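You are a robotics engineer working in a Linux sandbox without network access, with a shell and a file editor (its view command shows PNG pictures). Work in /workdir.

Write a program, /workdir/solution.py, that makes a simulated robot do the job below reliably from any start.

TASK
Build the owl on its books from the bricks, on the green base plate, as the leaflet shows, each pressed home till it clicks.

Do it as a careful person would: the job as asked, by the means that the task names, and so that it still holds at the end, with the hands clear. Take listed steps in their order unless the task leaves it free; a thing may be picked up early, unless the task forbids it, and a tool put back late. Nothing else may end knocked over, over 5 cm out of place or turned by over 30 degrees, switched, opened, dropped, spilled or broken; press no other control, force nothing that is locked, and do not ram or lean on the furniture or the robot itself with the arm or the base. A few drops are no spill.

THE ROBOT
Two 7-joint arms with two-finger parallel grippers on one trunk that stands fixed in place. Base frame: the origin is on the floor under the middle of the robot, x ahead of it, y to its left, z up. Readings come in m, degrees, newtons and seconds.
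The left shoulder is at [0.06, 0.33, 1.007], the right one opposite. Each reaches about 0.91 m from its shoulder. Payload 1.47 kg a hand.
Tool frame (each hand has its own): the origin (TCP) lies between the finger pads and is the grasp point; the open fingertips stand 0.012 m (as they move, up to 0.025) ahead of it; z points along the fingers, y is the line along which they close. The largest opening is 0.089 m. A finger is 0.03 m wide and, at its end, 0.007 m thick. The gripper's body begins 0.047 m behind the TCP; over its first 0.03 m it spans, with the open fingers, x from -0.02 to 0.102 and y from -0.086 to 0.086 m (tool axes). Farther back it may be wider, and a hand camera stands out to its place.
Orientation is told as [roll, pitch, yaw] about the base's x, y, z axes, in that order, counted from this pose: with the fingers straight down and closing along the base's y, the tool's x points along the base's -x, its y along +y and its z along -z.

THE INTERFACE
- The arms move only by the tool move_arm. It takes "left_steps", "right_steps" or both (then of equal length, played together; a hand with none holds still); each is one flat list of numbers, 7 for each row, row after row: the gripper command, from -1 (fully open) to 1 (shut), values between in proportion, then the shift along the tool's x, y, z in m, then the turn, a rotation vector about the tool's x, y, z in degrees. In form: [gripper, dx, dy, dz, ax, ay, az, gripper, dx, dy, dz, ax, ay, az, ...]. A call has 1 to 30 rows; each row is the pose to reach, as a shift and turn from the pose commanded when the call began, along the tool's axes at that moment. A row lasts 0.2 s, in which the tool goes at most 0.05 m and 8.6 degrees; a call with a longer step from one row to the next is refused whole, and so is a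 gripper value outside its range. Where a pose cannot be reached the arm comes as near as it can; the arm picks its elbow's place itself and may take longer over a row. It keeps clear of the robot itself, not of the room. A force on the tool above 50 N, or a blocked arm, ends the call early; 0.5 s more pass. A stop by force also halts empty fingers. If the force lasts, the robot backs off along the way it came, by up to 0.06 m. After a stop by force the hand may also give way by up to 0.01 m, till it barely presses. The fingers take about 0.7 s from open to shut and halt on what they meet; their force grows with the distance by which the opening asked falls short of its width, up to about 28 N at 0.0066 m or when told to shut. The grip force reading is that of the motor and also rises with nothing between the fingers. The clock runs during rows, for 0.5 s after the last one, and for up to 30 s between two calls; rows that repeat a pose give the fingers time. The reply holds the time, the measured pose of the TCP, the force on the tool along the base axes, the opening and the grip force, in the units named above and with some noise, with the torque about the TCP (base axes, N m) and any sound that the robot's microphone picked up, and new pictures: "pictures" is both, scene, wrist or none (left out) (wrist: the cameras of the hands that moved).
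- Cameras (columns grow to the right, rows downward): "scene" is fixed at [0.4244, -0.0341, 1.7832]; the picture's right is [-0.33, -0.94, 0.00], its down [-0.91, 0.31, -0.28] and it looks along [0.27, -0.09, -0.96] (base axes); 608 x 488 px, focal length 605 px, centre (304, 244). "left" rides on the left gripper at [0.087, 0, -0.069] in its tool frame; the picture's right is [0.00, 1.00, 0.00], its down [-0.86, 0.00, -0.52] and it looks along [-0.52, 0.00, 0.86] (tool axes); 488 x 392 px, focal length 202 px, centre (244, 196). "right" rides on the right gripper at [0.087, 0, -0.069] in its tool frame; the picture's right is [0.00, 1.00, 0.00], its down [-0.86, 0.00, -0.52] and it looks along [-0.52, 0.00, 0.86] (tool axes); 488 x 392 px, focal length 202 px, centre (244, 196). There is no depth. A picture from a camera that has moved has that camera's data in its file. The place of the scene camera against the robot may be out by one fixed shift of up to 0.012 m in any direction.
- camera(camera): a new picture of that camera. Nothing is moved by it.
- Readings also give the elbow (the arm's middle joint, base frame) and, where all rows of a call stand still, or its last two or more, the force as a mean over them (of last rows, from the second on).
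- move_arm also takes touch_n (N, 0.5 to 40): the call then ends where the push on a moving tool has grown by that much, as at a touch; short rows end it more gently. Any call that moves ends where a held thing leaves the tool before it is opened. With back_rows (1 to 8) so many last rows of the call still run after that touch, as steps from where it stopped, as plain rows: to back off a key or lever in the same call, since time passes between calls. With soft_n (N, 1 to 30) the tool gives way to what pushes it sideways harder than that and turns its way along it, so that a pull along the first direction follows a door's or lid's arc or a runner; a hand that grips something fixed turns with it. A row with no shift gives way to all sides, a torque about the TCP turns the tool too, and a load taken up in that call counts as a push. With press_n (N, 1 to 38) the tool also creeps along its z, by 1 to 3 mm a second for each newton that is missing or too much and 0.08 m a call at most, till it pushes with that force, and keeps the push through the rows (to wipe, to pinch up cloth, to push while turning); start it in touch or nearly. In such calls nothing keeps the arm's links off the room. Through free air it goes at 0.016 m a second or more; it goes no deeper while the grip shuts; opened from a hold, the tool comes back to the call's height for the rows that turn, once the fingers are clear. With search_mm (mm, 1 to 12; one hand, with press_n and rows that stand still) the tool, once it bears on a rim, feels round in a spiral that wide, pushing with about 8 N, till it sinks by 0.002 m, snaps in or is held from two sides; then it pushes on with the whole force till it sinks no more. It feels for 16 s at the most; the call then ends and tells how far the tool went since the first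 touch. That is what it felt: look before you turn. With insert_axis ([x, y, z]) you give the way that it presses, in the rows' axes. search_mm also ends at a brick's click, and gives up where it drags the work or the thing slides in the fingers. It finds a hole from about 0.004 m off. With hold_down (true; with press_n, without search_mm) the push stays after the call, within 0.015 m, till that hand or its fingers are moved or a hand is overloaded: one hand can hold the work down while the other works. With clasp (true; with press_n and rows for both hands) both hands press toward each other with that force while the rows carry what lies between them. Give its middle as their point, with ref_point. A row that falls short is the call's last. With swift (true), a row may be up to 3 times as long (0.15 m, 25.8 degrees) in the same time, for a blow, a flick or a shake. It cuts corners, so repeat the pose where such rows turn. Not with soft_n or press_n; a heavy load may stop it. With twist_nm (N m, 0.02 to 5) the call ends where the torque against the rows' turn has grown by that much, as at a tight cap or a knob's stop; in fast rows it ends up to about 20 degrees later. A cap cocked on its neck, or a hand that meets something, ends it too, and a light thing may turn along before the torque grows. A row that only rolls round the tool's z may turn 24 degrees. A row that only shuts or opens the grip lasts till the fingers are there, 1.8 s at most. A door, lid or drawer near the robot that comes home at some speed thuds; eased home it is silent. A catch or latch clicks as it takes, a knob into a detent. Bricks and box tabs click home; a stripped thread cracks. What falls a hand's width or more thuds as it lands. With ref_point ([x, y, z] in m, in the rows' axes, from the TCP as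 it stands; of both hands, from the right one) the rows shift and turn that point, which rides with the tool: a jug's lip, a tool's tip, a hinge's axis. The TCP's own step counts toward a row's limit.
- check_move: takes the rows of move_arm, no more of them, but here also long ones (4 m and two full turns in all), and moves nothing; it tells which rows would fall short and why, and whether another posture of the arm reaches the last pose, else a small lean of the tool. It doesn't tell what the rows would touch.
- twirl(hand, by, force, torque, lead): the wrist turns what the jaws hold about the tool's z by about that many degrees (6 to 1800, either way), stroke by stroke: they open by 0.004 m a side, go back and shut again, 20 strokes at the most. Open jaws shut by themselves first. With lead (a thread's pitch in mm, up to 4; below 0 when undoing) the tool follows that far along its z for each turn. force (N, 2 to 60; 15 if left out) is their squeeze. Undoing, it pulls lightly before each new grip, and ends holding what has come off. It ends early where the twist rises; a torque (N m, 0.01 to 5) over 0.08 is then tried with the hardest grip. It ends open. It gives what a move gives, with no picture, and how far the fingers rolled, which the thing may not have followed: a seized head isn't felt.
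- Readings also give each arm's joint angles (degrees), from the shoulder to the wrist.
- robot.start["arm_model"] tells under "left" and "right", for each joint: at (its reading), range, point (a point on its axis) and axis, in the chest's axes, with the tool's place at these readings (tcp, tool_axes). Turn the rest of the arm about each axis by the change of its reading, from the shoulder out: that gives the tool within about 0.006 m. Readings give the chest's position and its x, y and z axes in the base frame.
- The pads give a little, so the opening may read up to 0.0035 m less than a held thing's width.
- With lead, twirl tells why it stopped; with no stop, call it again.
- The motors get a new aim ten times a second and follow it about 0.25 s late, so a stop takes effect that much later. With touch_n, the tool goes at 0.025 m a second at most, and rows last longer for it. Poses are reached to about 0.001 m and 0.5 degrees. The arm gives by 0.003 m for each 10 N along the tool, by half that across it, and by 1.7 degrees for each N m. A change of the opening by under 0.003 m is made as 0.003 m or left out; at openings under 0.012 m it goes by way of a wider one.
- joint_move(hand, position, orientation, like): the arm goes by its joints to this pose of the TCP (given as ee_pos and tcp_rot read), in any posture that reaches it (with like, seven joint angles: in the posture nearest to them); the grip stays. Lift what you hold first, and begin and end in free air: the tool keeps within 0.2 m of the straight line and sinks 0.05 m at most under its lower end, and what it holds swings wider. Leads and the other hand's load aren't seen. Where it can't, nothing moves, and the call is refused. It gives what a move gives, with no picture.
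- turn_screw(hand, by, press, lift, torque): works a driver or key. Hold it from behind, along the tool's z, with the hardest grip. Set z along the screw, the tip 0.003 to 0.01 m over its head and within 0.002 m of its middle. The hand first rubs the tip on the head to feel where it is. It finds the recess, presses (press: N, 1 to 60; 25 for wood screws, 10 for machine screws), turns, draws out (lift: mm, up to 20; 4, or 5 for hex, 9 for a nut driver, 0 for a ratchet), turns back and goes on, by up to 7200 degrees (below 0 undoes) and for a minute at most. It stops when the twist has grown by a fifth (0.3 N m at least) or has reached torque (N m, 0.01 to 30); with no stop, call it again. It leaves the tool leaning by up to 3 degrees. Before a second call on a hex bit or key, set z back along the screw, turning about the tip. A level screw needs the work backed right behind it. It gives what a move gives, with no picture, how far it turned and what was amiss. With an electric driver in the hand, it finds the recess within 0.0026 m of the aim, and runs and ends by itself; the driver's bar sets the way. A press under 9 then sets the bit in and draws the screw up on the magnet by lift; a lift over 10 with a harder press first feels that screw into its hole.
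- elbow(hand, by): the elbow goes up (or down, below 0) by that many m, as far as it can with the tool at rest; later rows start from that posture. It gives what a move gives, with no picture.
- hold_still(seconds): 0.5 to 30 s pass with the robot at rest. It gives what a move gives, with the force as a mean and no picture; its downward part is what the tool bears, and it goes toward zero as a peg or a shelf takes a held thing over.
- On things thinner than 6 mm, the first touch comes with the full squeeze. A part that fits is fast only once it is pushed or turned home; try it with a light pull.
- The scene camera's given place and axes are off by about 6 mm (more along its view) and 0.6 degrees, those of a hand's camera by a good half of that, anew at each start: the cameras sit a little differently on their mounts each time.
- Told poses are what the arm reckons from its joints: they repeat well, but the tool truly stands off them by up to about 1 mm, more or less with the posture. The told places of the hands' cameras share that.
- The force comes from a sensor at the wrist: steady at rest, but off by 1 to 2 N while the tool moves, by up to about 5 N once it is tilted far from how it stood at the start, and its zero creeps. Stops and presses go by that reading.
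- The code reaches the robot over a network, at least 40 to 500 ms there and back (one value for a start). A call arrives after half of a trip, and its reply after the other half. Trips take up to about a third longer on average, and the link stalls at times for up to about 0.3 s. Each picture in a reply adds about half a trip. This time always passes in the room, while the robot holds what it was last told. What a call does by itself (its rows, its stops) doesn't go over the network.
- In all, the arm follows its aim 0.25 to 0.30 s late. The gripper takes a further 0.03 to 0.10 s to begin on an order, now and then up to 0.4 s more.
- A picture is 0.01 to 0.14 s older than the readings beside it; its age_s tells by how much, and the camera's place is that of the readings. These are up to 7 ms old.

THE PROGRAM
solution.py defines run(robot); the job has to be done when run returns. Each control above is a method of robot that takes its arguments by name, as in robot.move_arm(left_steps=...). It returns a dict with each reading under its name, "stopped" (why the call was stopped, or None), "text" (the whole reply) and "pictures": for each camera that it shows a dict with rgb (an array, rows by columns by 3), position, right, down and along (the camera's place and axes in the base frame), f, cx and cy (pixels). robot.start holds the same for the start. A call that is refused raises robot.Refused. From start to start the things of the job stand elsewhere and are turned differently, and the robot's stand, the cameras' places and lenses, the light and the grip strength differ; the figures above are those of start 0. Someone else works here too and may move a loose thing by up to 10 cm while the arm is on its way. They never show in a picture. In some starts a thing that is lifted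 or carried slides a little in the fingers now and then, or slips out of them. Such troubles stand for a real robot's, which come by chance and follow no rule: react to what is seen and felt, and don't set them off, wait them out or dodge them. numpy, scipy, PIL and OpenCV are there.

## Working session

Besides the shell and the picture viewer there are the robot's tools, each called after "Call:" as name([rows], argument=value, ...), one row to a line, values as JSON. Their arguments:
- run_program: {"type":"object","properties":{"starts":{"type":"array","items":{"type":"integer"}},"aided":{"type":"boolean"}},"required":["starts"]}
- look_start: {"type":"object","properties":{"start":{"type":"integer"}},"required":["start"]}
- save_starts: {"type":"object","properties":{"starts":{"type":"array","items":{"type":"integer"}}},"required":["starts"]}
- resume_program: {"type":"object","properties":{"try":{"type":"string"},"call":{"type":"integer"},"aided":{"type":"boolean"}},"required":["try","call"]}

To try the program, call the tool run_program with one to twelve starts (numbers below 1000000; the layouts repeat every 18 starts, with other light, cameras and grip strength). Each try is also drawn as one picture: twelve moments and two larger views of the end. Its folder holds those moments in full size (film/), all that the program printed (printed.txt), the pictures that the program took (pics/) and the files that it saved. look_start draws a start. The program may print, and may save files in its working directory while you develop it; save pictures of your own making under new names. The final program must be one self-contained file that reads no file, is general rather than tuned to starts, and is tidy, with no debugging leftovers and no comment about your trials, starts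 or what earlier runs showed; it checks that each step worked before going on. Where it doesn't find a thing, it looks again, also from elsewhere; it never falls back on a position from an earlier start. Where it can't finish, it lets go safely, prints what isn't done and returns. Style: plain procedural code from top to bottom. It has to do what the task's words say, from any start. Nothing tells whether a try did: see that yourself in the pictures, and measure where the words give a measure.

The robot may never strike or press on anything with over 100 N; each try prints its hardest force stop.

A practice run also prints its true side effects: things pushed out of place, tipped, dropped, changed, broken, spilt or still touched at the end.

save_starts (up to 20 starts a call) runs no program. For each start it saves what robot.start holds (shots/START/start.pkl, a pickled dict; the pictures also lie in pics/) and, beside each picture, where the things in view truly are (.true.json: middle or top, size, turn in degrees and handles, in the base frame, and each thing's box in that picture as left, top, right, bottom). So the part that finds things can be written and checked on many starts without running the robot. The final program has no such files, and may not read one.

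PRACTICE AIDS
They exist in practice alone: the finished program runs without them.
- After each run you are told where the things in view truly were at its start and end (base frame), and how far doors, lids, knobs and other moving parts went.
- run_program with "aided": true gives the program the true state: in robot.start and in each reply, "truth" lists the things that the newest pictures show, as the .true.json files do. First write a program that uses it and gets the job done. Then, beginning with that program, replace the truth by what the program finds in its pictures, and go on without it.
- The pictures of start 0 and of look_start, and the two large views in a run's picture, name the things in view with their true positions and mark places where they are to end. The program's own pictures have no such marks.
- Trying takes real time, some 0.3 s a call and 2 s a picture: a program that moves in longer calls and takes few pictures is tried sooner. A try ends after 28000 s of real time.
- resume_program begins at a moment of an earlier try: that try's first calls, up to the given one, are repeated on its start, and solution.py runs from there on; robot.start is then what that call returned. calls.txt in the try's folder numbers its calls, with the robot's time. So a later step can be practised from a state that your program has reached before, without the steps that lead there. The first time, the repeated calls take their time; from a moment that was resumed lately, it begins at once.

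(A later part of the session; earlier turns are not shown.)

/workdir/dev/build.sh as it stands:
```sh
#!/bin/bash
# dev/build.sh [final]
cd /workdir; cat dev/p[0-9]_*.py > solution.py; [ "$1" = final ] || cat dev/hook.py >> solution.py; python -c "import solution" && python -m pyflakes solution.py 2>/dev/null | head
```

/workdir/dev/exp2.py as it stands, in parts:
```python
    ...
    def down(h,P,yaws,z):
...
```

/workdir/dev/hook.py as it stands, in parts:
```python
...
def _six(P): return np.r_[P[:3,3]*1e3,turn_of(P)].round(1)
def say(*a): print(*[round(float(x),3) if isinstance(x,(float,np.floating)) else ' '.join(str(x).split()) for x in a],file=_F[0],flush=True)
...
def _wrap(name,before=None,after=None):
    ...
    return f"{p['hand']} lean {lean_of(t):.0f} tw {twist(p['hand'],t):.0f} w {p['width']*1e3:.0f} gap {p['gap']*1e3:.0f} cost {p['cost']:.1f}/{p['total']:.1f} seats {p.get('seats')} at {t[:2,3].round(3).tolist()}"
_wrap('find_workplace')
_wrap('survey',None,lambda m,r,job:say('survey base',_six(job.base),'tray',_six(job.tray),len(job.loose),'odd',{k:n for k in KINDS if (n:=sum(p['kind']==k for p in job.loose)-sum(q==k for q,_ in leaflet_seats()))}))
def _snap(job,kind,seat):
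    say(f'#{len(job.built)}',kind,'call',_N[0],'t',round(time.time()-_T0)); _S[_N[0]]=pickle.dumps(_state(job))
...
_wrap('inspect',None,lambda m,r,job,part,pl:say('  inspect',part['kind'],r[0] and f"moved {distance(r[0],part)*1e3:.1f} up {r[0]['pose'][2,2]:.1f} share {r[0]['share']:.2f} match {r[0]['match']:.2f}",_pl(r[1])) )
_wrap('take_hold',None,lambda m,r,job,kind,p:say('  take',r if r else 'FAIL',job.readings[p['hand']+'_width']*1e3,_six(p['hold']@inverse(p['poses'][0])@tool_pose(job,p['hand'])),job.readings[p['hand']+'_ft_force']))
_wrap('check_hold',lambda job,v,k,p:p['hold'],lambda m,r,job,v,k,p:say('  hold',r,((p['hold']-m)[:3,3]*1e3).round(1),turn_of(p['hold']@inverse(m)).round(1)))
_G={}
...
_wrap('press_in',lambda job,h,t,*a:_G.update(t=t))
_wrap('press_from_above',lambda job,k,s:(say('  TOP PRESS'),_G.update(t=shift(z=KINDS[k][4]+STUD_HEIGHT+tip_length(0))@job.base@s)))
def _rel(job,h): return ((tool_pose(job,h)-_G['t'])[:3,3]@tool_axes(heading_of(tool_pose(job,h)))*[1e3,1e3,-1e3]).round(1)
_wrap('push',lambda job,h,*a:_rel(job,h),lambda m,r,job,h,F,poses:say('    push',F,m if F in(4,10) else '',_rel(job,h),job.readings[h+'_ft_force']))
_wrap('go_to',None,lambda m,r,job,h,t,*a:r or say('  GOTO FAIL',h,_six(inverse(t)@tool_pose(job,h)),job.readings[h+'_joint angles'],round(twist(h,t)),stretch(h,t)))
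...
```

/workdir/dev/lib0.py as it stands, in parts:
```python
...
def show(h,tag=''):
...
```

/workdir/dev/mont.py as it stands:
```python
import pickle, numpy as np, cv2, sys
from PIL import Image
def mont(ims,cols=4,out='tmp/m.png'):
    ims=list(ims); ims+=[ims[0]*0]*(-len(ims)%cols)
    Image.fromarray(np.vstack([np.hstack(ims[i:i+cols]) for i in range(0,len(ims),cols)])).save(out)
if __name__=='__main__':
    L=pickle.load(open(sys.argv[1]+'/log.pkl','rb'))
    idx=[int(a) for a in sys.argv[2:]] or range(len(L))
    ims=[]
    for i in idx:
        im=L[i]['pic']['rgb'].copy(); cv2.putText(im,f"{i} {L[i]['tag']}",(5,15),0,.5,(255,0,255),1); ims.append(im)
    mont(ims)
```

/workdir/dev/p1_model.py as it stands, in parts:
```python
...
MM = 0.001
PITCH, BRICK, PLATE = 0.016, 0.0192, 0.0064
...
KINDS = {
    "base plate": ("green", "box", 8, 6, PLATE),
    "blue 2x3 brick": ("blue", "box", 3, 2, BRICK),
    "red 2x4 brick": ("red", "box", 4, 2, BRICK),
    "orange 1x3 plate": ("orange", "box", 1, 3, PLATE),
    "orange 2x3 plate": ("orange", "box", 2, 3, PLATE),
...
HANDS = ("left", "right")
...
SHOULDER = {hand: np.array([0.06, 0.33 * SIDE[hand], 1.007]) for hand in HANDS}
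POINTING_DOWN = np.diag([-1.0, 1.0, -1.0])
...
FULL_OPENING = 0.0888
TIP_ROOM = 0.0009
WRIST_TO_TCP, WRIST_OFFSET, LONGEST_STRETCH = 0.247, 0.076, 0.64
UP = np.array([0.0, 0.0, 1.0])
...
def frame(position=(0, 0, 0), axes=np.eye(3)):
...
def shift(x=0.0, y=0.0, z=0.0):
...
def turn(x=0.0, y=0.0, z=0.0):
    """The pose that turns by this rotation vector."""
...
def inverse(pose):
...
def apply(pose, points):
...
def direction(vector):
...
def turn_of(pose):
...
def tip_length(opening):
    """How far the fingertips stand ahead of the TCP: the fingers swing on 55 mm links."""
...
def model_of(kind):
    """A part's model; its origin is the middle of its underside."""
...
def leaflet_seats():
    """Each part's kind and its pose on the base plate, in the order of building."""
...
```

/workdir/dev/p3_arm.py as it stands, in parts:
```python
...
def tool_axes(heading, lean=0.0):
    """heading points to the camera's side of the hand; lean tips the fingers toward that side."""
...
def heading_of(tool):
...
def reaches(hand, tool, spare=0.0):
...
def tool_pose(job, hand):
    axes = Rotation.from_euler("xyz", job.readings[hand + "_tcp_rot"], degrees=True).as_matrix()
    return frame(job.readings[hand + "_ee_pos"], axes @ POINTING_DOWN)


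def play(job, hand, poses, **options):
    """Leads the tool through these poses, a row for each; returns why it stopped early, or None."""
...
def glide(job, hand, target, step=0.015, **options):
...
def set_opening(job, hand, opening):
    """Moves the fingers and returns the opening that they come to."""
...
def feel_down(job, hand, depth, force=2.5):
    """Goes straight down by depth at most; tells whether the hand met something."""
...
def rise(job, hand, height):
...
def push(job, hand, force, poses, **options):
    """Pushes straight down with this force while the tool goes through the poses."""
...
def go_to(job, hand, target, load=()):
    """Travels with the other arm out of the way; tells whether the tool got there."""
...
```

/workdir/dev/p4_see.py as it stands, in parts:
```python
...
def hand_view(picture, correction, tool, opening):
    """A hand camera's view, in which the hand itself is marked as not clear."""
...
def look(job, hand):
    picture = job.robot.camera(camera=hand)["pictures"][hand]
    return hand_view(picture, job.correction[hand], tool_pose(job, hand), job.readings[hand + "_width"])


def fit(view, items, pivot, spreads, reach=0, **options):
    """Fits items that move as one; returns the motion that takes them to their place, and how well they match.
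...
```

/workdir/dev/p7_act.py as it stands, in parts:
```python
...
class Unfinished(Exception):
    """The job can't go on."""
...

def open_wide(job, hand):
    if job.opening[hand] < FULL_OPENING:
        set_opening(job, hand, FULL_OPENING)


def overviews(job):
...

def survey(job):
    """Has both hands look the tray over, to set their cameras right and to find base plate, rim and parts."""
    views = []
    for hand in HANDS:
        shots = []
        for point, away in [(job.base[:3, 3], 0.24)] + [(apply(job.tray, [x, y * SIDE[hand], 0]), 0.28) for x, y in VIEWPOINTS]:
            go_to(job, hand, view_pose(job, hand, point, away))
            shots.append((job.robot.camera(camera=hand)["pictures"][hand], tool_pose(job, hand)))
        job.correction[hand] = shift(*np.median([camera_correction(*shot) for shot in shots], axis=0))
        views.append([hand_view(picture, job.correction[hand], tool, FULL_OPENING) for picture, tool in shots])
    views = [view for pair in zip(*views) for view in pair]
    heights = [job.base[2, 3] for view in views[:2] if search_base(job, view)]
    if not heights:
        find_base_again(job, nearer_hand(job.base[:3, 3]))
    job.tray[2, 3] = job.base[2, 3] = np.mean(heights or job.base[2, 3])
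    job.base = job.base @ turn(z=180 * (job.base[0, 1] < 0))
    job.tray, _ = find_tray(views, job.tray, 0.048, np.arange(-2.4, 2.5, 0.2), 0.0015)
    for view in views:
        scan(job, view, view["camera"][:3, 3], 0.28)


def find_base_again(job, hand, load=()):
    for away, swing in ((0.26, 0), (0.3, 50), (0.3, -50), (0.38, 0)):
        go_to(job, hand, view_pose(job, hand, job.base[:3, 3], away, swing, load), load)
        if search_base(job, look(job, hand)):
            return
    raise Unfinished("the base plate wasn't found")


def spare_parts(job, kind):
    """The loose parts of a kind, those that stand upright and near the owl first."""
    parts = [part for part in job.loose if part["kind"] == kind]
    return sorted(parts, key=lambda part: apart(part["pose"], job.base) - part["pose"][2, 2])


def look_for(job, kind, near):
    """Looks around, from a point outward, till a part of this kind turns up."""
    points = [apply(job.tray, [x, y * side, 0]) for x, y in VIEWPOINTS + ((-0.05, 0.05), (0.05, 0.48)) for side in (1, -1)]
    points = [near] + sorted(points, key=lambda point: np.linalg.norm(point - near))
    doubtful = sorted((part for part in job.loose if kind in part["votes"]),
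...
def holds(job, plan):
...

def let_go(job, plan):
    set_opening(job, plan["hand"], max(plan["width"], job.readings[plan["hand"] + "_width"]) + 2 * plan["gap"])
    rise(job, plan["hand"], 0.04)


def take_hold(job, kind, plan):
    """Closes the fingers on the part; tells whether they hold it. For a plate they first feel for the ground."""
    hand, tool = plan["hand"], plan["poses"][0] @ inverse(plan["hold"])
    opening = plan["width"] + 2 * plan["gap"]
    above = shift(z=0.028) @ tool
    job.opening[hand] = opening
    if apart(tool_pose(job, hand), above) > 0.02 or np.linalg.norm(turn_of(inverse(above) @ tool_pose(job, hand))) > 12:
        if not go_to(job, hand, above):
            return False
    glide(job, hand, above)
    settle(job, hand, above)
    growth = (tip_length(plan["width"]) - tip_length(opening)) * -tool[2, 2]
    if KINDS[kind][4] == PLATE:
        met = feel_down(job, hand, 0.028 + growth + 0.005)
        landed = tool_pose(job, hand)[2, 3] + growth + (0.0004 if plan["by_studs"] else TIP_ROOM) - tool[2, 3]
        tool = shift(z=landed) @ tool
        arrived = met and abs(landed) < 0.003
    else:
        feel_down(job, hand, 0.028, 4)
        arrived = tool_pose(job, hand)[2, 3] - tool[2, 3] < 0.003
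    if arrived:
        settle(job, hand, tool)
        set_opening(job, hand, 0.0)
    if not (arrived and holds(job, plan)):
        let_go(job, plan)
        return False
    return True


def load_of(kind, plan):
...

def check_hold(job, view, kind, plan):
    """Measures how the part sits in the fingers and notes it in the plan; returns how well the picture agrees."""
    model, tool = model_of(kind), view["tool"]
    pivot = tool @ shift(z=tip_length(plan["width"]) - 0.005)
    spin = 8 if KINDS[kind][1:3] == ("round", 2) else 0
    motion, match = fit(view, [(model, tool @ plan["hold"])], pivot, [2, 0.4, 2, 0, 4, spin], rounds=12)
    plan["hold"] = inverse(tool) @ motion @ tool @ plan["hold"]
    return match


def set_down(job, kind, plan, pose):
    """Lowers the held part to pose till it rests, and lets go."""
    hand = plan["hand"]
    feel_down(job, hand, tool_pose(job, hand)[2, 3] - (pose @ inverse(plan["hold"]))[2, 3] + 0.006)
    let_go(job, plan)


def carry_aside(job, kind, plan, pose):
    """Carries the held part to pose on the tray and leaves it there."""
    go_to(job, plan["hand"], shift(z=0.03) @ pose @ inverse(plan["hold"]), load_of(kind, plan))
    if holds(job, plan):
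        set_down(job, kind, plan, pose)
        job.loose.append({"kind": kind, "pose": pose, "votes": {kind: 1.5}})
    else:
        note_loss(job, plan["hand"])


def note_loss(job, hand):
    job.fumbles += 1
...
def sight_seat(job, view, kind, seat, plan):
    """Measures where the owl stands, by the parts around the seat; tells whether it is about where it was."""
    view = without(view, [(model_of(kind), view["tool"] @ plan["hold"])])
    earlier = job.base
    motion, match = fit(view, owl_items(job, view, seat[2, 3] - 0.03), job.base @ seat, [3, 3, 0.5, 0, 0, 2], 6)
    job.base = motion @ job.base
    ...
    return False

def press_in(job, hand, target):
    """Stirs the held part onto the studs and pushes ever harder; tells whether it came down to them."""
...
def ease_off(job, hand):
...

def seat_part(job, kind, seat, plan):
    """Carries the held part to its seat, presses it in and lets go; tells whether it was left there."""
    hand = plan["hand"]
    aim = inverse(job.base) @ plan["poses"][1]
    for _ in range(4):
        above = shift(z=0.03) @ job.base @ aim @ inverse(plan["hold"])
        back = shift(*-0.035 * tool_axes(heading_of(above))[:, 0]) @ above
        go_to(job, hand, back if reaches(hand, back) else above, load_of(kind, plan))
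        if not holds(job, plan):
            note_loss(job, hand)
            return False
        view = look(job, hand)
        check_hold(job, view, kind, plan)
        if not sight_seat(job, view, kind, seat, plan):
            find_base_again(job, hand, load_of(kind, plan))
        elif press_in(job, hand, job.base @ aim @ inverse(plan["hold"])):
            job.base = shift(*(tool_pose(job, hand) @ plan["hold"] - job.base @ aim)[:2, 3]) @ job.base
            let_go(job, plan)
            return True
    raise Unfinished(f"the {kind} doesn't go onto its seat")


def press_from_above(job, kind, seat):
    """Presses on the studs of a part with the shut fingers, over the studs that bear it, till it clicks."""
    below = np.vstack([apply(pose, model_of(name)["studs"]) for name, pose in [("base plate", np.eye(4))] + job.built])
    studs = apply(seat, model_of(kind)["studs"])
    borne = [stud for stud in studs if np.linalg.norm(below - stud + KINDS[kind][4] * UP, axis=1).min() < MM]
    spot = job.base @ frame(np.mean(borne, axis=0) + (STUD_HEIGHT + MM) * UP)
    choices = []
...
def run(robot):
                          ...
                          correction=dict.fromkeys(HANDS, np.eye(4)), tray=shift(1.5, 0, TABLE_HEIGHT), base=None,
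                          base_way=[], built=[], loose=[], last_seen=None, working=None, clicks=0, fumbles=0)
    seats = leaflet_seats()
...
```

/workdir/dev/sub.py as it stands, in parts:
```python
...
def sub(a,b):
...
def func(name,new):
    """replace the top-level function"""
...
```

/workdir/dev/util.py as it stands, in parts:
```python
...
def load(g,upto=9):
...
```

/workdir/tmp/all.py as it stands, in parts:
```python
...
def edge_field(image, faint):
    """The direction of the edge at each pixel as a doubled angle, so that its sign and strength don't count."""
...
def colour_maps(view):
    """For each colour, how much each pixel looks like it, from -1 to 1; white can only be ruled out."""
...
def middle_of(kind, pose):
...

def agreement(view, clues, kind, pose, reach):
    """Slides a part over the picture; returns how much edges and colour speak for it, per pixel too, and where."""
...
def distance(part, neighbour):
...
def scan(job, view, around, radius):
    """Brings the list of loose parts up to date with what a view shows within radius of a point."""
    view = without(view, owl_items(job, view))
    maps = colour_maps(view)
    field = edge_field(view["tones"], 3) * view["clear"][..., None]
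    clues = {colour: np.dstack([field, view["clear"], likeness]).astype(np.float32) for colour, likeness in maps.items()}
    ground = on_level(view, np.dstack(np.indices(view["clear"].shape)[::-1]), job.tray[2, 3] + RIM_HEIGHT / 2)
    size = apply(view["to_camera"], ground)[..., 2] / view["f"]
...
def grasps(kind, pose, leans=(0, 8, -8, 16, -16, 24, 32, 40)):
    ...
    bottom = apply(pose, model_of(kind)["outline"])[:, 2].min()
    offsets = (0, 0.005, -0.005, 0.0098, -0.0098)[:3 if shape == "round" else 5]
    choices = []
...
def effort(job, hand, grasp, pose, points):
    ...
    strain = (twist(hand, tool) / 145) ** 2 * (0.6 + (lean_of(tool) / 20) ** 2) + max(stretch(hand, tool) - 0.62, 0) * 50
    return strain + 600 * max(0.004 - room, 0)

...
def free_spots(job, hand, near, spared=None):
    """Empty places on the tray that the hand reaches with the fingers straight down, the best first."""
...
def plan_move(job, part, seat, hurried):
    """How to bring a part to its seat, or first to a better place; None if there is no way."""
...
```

```bash
cd /workdir; cat >> dev/util.py <<'E'
from types import SimpleNamespace
def getlog(run): return pickle.load(open(f'/workdir/runs/{run}/log.pkl','rb'))
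def jobview(g,l):
    job=SimpleNamespace(**l['job'],readings=l['read']); h=l['hand']
    return job,(g['make_view'](l['pic']) if h=='scene' else g['hand_view'](l['pic'],job.correction[h],g['tool_pose'](job,h),l['read'][h+'_width']))
E
cat > tmp/b.py <<'E'
import sys; sys.path.insert(0,'dev')
from util import *
L=getlog('008_start12'); print(len(L))
ls=[L[-1],L[-3],getlog('008_start17')[18],getlog('008_start0')[20]]
mont([cv2.resize((255*(l['pic']['rgb'][90:330,124:364]/255)**.7).astype('u1'),None,fx=2,fy=2,interpolation=cv2.INTER_CUBIC) for l in ls],4)
E
python tmp/b.py; sed -n '250,275p' runs/008_start12/calls.txt | tr '\n' ';'; ls runs/008_start12/film; grep pic runs/008_start12/out.txt | tail -1
```

```text
28
250 550.3 s move_arm;251 551.5 s move_arm;252 552.8 s move_arm;253 554.0 s move_arm;254 557.4 s move_arm;255 558.6 s move_arm;256 559.9 s move_arm;257 561.1 s move_arm;258 562.8 s move_arm;259 566.8 s move_arm;260 566.9 s camera;261 569.7 s move_arm;262 571.2 s move_arm;263 572.5 s move_arm;264 573.7 s move_arm;265 574.9 s move_arm;266 576.3 s move_arm;267 582.7 s move_arm;268 584.4 s move_arm;269 586.0 s move_arm;270 587.6 s move_arm;271 589.3 s move_arm;272 590.9 s move_arm;273 593.1 s move_arm;274 594.8 s move_arm;275 596.6 s move_arm;00_0s.png
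01_26s.png
02_50s.png
03_93s.png
04_120s.png
05_162s.png
06_219s.png
07_273s.png
08_339s.png
09_419s.png
10_522s.png
11_614s.png
pic 27 call 260
```

View /workdir/tmp/m.png

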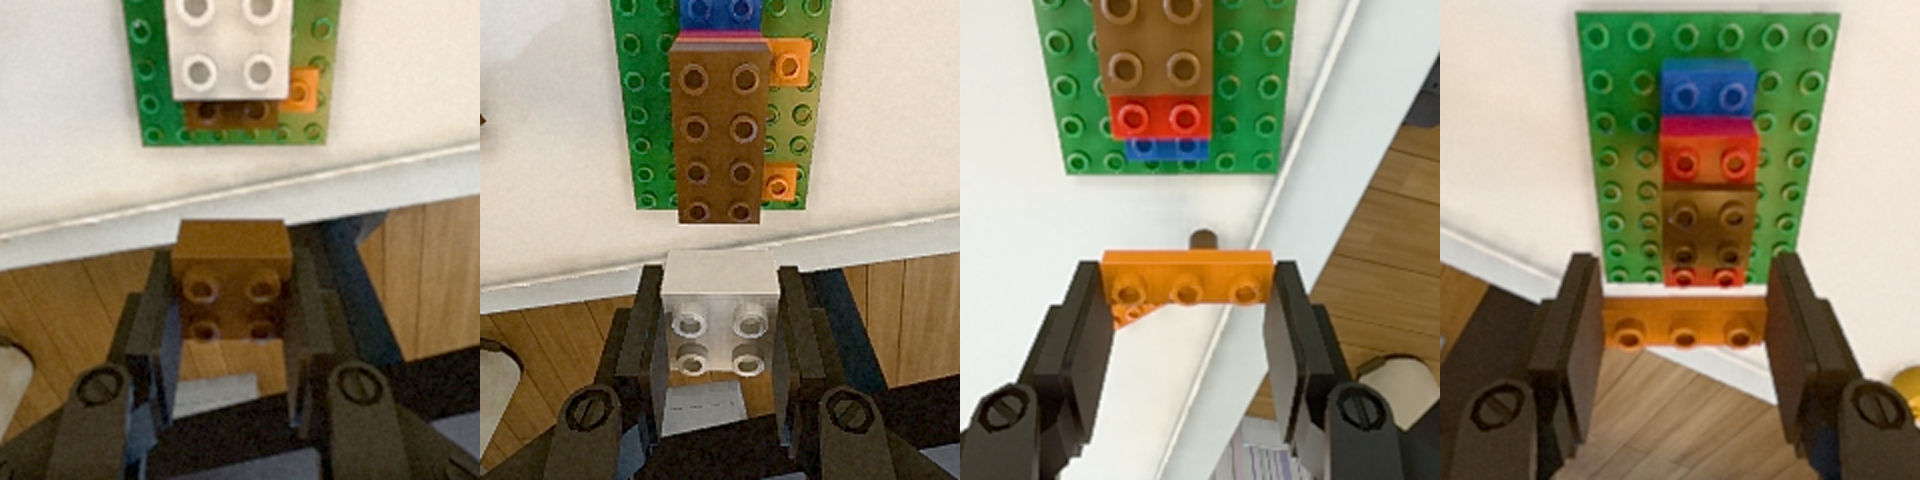

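```bash
cd /workdir && cat > tmp/e.py <<'E'
import sys; sys.path.insert(0,'dev')
from sub import *
func('settle','''
def settle(job, hand, target, times=1):
    """Takes out the small error that is left after a move."""
    for _ in range(times):
        if 0.35 * MM < np.linalg.norm((tool_pose(job, hand) - target)[:3, 3]) < 0.008:
            play(job, hand, [target] * 2)
''')
sub('''    return frame(job.readings[hand + "_ee_pos"], axes @ POINTING_DOWN)''','''    return frame(job.readings[hand + "_ee_pos"] + job.height_error[hand] * UP, axes @ POINTING_DOWN)''')
sub('''    return hand_view(picture, job.correction[hand], tool_pose(job, hand), job''','''    picture = dict(picture, position=picture["position"] + job.height_error[hand] * UP)
    return hand_view(picture, job.correction[hand], tool_pose(job, hand), job''')
sub("base_way=[], built=[]","height_error=dict.fromkeys(HANDS, 0.0), base_way=[], built=[]")
sub('''    offsets = (0, 0.005, -0.005, 0.0098, -0.0098)[:3 if shape == "round" else 5]''','''    offsets = (0, 0.005, -0.005) if shape == "round" else (0, 0.0025, -0.0025, 0.006, -0.006, 0.0098, -0.0098)''')
sub("600 * max(0.004 - room, 0)","600 * max(0.003 - room, 0)")
sub('''    maps = colour_maps(view)
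    field = edge_field(view["tones"], 3) * view["clear"][..., None]
    clues = {colour: np.dstack([field, view["clear"], likeness]).astype(np.float32) for colour, likeness in maps.items()}
''','''    maps, clues = colour_maps(view), clues_in(view)
''')
sub('''def agreement(''','''def clues_in(view):
    """For each colour, the layers that agreement() slides a part over."""
    field = edge_field(view["tones"], 3) * view["clear"][..., None]
    return {colour: np.float32(np.dstack([field, view["clear"], likeness])) for colour, likeness in colour_maps(view).items()}


def agreement(''')
sub('''        scan(job, view, view["camera"][:3, 3], 0.28)


def find_base_again''','''        scan(job, view, view["camera"][:3, 3], 0.28)


def feel_tray(job):
    """Has each hand touch the tray near the base plate, for its exact height."""
    heights = {}
    for hand in HANDS[::-1]:
        for spot in free_spots(job, hand, job.base)[:60:20]:
            job.opening[hand] = 0.02
            above = frame(spot + (tip_length(0.02) + 0.028) * UP, tool_axes(direction(spot - SHOULDER[hand])))
            met = go_to(job, hand, above) and feel_down(job, hand, 0.034, 2)
            height = tool_pose(job, hand)[2, 3] - tip_length(job.readings[hand + "_width"])
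            if met and abs(height - spot[2]) < 0.004:
                heights[hand] = height
                break
    if heights:
        job.tray[2, 3] = job.base[2, 3] = np.mean(list(heights.values()))
        job.height_error.update({hand: job.tray[2, 3] - height for hand, height in heights.items()})


def find_base_again''')
sub("        survey(job)\n","        survey(job)\n        feel_tray(job)\n")
func('open_wide','''
def open_wide(job, hand):
    """Has the fingers open during the next move."""
    job.opening[hand] = FULL_OPENING
''')
func('check_hold','''
def check_hold(job, view, kind, plan):
    """Measures how the part sits in the fingers and notes it in the plan; returns how far it has slid and tipped.

    A slide along the line of sight hardly shows, so a clear slide is taken to have gone straight down.
    """
    tool, pose = view["tool"], view["tool"] @ plan["hold"]
    middle = middle_of(kind, pose)
    sight = (middle - view["camera"][:3, 3]) @ tool[:3, :3]
    pivot = frame(middle, tool[:3, :3]) @ turn(y=direction(sight[::-2]))
    clues = clues_in(view)
    tipped = {angle: pivot @ turn(y=angle) @ inverse(pivot) @ pose for angle in range(-30, 31, 6)}
    results = {angle: agreement(view, clues, kind, guess, 18) for angle, guess in tipped.items()}
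    angle = max(results, key=lambda angle: results[angle][0] * (1 - abs(angle) / 200))
    guess = shift(*pivot[:3, 0] * (pivot[:3, 0] @ (results[angle][2] - middle))) @ tipped[angle]
    fits = [(*fit(view, [(model_of(kind), start)], pivot, [3, 0.4, 0, 0, 4, 0], rounds=8), start) for start in (pose, guess)]
    motion, _, start = fits[int(fits[1][1] > fits[0][1] + 0.04)]
    seen = motion @ start
    if KINDS[kind][1:3] == ("round", 2):
        seen = fit(view, [(model_of(kind), seen)], seen, [0, 0, 0, 0, 0, 5])[0] @ seen
    slid = pivot[:3, 0] @ (middle_of(kind, seen) - middle)
    plan["sight"] = pivot[:3, 2] / pivot[2, 2]
    if abs(slid) > CLEAR_SLIDE:
        seen = shift(*slid * (UP / pivot[2, 0] - pivot[:3, 0])) @ seen
        plan["slid"] = True
    plan["hold"] = inverse(tool) @ seen
    return slid, turn_of(inverse(tool) @ seen @ inverse(pose) @ tool)[1]
''')
sub("TIP_ROOM = 0.0009","TIP_ROOM = 0.0009\nCLEAR_SLIDE = 0.0013")
sub("job.base @ seat, [3, 3, 0.5, 0, 0, 2], 6)","job.base @ seat, [3, 3, 0, 0, 0, 2], 8)")
func('press_in','''
def bearing_studs(job, kind, seat):
    """The places of those of a part's studs that stand over a stud of the layer below."""
    below = np.vstack([apply(pose, model_of(name)["studs"]) for name, pose in [("base plate", np.eye(4))] + job.built])
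    return [stud for stud in apply(seat, model_of(kind)["studs"])
            if np.linalg.norm(below - stud + KINDS[kind][4] * UP, axis=1).min() < MM]


def land(job, seat, plan, goal):
    """Lowers the held part onto the studs, a little away from its neighbours; tells whether it came down to them."""
    hand = plan["hand"]
    beside = [pose[0, 3] for _, pose in job.built if abs(pose[2, 3] - seat[2, 3]) < MM]
    away = job.base[:3, 0] * (np.sign(seat[0, 3] - beside[0]) if beside else 0)
    target = goal @ inverse(plan["hold"])
    for margin in (0.0025, 0.0055):
        high, low = (shift(*margin * away + height * UP) @ target for height in (0.028, 0.009))
        glide(job, hand, high)
        if not glide(job, hand, low, 0.005, touch_n=3):
            settle(job, hand, low)
            met = feel_down(job, hand, 0.012, 2)
            excess = tool_pose(job, hand)[2, 3] - target[2, 3] - 0.0038
            if met and abs(excess) < 0.005:
                if plan.pop("slid", False):
                    plan["hold"] = inverse(target) @ shift(*-excess * plan["sight"]) @ goal
                return True
        rise(job, hand, high[2, 3] - tool_pose(job, hand)[2, 3])
    return False


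def press_in(job, hand, target, radius, limit):
    """Stirs the held part lightly till the studs catch it, then pushes ever harder till it clicks."""
    start, clicks = tool_pose(job, hand), job.clicks
    way = complex(*(target - start)[:2, 3])
    rows = np.arange(1, 26)
    stir = way * np.minimum(rows / 4, 1) + radius * np.sin(np.pi * rows / 25) * np.exp(2j * np.pi * rows / 7)
    push(job, hand, 4, [shift(point.real, point.imag) @ start for point in stir])
    for share in (0.55, 0.8, 1.0, 1.0):
        if job.clicks > clicks or tool_pose(job, hand)[2, 3] < target[2, 3] - 0.002:
            break
        push(job, hand, share * limit, [tool_pose(job, hand)] * 6, soft_n=1)
    ease_off(job, hand)
''')
func('seat_part','''
def seat_part(job, kind, seat, plan):
    """Carries the held part to its seat, presses it in and lets go; tells whether it was left there."""
    hand = plan["hand"]
    aim = inverse(job.base) @ plan["poses"][1]
    studs = len(bearing_studs(job, kind, seat))
    for _ in range(4):
        above = shift(z=0.03) @ job.base @ aim @ inverse(plan["hold"])
        back = shift(*-0.03 * tool_axes(heading_of(above))[:, 0]) @ above
        go_to(job, hand, back if reaches(hand, back) else above, load_of(kind, plan))
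        if not holds(job, plan):
            note_loss(job, hand)
            return False
        view = look(job, hand)
        check_hold(job, view, kind, plan)
        if not sight_seat(job, view, kind, seat, plan):
            find_base_again(job, hand, load_of(kind, plan))
        elif land(job, seat, plan, job.base @ aim):
            target, clicks = job.base @ aim @ inverse(plan["hold"]), job.clicks
            for radius in (0.003, 0.0045, 0.006)[:3 if studs < 4 else 2]:
                press_in(job, hand, target, radius, min(6 + 3 * studs, 24))
                if job.clicks > clicks or tool_pose(job, hand)[2, 3] < target[2, 3] + 0.0015:
                    break
            job.base = shift(*(tool_pose(job, hand) - target)[:2, 3]) @ job.base
            let_go(job, plan)
            return True
    raise Unfinished(f"the {kind} doesn't go onto its seat")
''')
sub('''    below = np.vstack([apply(pose, model_of(name)["studs"]) for name, pose in [("base plate", np.eye(4))] + job.built])
    studs = apply(seat, model_of(kind)["studs"])
    borne = [stud for stud in studs if np.linalg.norm(below - stud + KINDS[kind][4] * UP, axis=1).min() < MM]
    spot = job.base @ frame(np.mean(borne, axis=0)''','''    spot = job.base @ frame(np.mean(bearing_studs(job, kind, seat), axis=0)''')
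sub("    set_opening(job, hand, 0.0)\n    if go_to(","    job.opening[hand] = 0.0\n    if go_to(")
sub("        settle(job, hand, tool)\n","        settle(job, hand, tool, 2 if KINDS[kind][4] == PLATE else 0)\n")
sub('''        let_go(job, plan)
        return False
    return True
''','''        let_go(job, plan)
        return False
    error = (inverse(tool_pose(job, hand)) @ tool)[:3, 3]
    plan["hold"] = shift(error[0], 0, error[2]) @ plan["hold"]
    return True
''')
sub("say('  hold',r,","say('  hold',_G['m'],")
sub("say('    push',F,m if F in(4,10) else '',_rel(job,h),job.readings[h+'_ft_force'])","F>1 and say('    push',F,m if F in(4,10) else '',_rel(job,h) if F==4 else _rel(job,h)[2],round(job.readings[h+'_ft_force'][2]))")
sub(",_six(p['hold']@inverse(p['poses'][0])@tool_pose(job,p['hand'])),job.readings[p['hand']+'_ft_force'])",",_six(p['hold']@inverse(p['poses'][0])@tool_pose(job,p['hand']))[:3],job.readings[p['hand']+'_ft_force'][2])")
sub("_wrap('find_workplace')","_wrap('find_workplace')\n_wrap('feel_tray',None,lambda m,r,job:say('floor',job.tray[2,3]*1e3,job.height_error['left']*1e3))\n_wrap('land',None,lambda m,r,job,*a:r or say('  LAND FAIL'))")
sub("lambda job,k,s:(say('  TOP PRESS'),","lambda job,k,s:(say('  TOP PRESS'),look(job,job.working),")
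E
python tmp/e.py && dev/build.sh && sed -i "s/job=SimpleNamespace(\*\*l\['job'\],readings=l\['read'\]); h=l\['hand'\]/job=SimpleNamespace(**{'height_error':dict(left=0.,right=0.),**l['job']},readings=l['read']); h=l['hand']; l=l if h=='scene' else dict(l,pic=dict(l['pic'],position=l['pic']['position']+job.height_error[h]*g['UP']))/" dev/util.py && cat > dev/show.sh <<'E'
#!/bin/bash
# compact log: dev/show.sh RUN_startS [from-part [to-part]]
f=/workdir/runs/$1/out.txt
( [ -n "$2" ] && sed -n "/^#$2 /,/^#${3:-99} /p" $f || cat $f ) | sed 's/^ *//; s/True //; s/heard click/CLICK/; s/ share.*match/ m/; s/inspect [a-z]* [a-z0-9]* [a-z]* *moved/insp/; s/ up 1.0//; s/ gap 6//; s/ lean 0//; s/seats at/at/; s/ call [0-9]*$//' | awk '/^#|^END|^survey|^Trace/{printf "\n"} {printf "%s | ", $0}'; echo
E
chmod +x dev/show.sh; cat > tmp/b.py <<'E'
import sys; sys.path.insert(0,'dev')
from util import *
load(globals()); g=globals()
L=getlog('008_start12'); S=leaflet_seats()
for i,l in enumerate(L):
    if l['tag'].startswith('seat_part'):
        job,v=jobview(g,L[i-1]); kind,seat=S[len(job.built)]; part=spare_parts(job,kind)[0]; f=[p for p in scan(job,v,part['pose'][:3,3],.05) if distance(p,part)<.02]; plan=plan_move(job,f[0],seat,False)
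        job,v=jobview(g,l); t=time.time(); r=check_hold(job,v,kind,plan); print(kind,round(r[0]*1e3,1),round(r[1],1),round(time.time()-t,1))
E
python tmp/b.py
```

```text
blue 2x3 brick -0.1 -0.1 0.1
blue 2x3 brick -2.0 1.1 0.2
red 2x4 brick 0.4 -0.0 0.2
brown 2x2 plate -0.1 2.5 0.1
orange 1x3 plate -0.4 -1.3 0.2
orange 1x3 plate 0.1 -0.0 0.2
brown 2x4 brick 0.4 0.0 0.2
white 2x2 brick -1.3 -0.1 0.2
brown 2x2 brick 2.1 0.1 0.2
```

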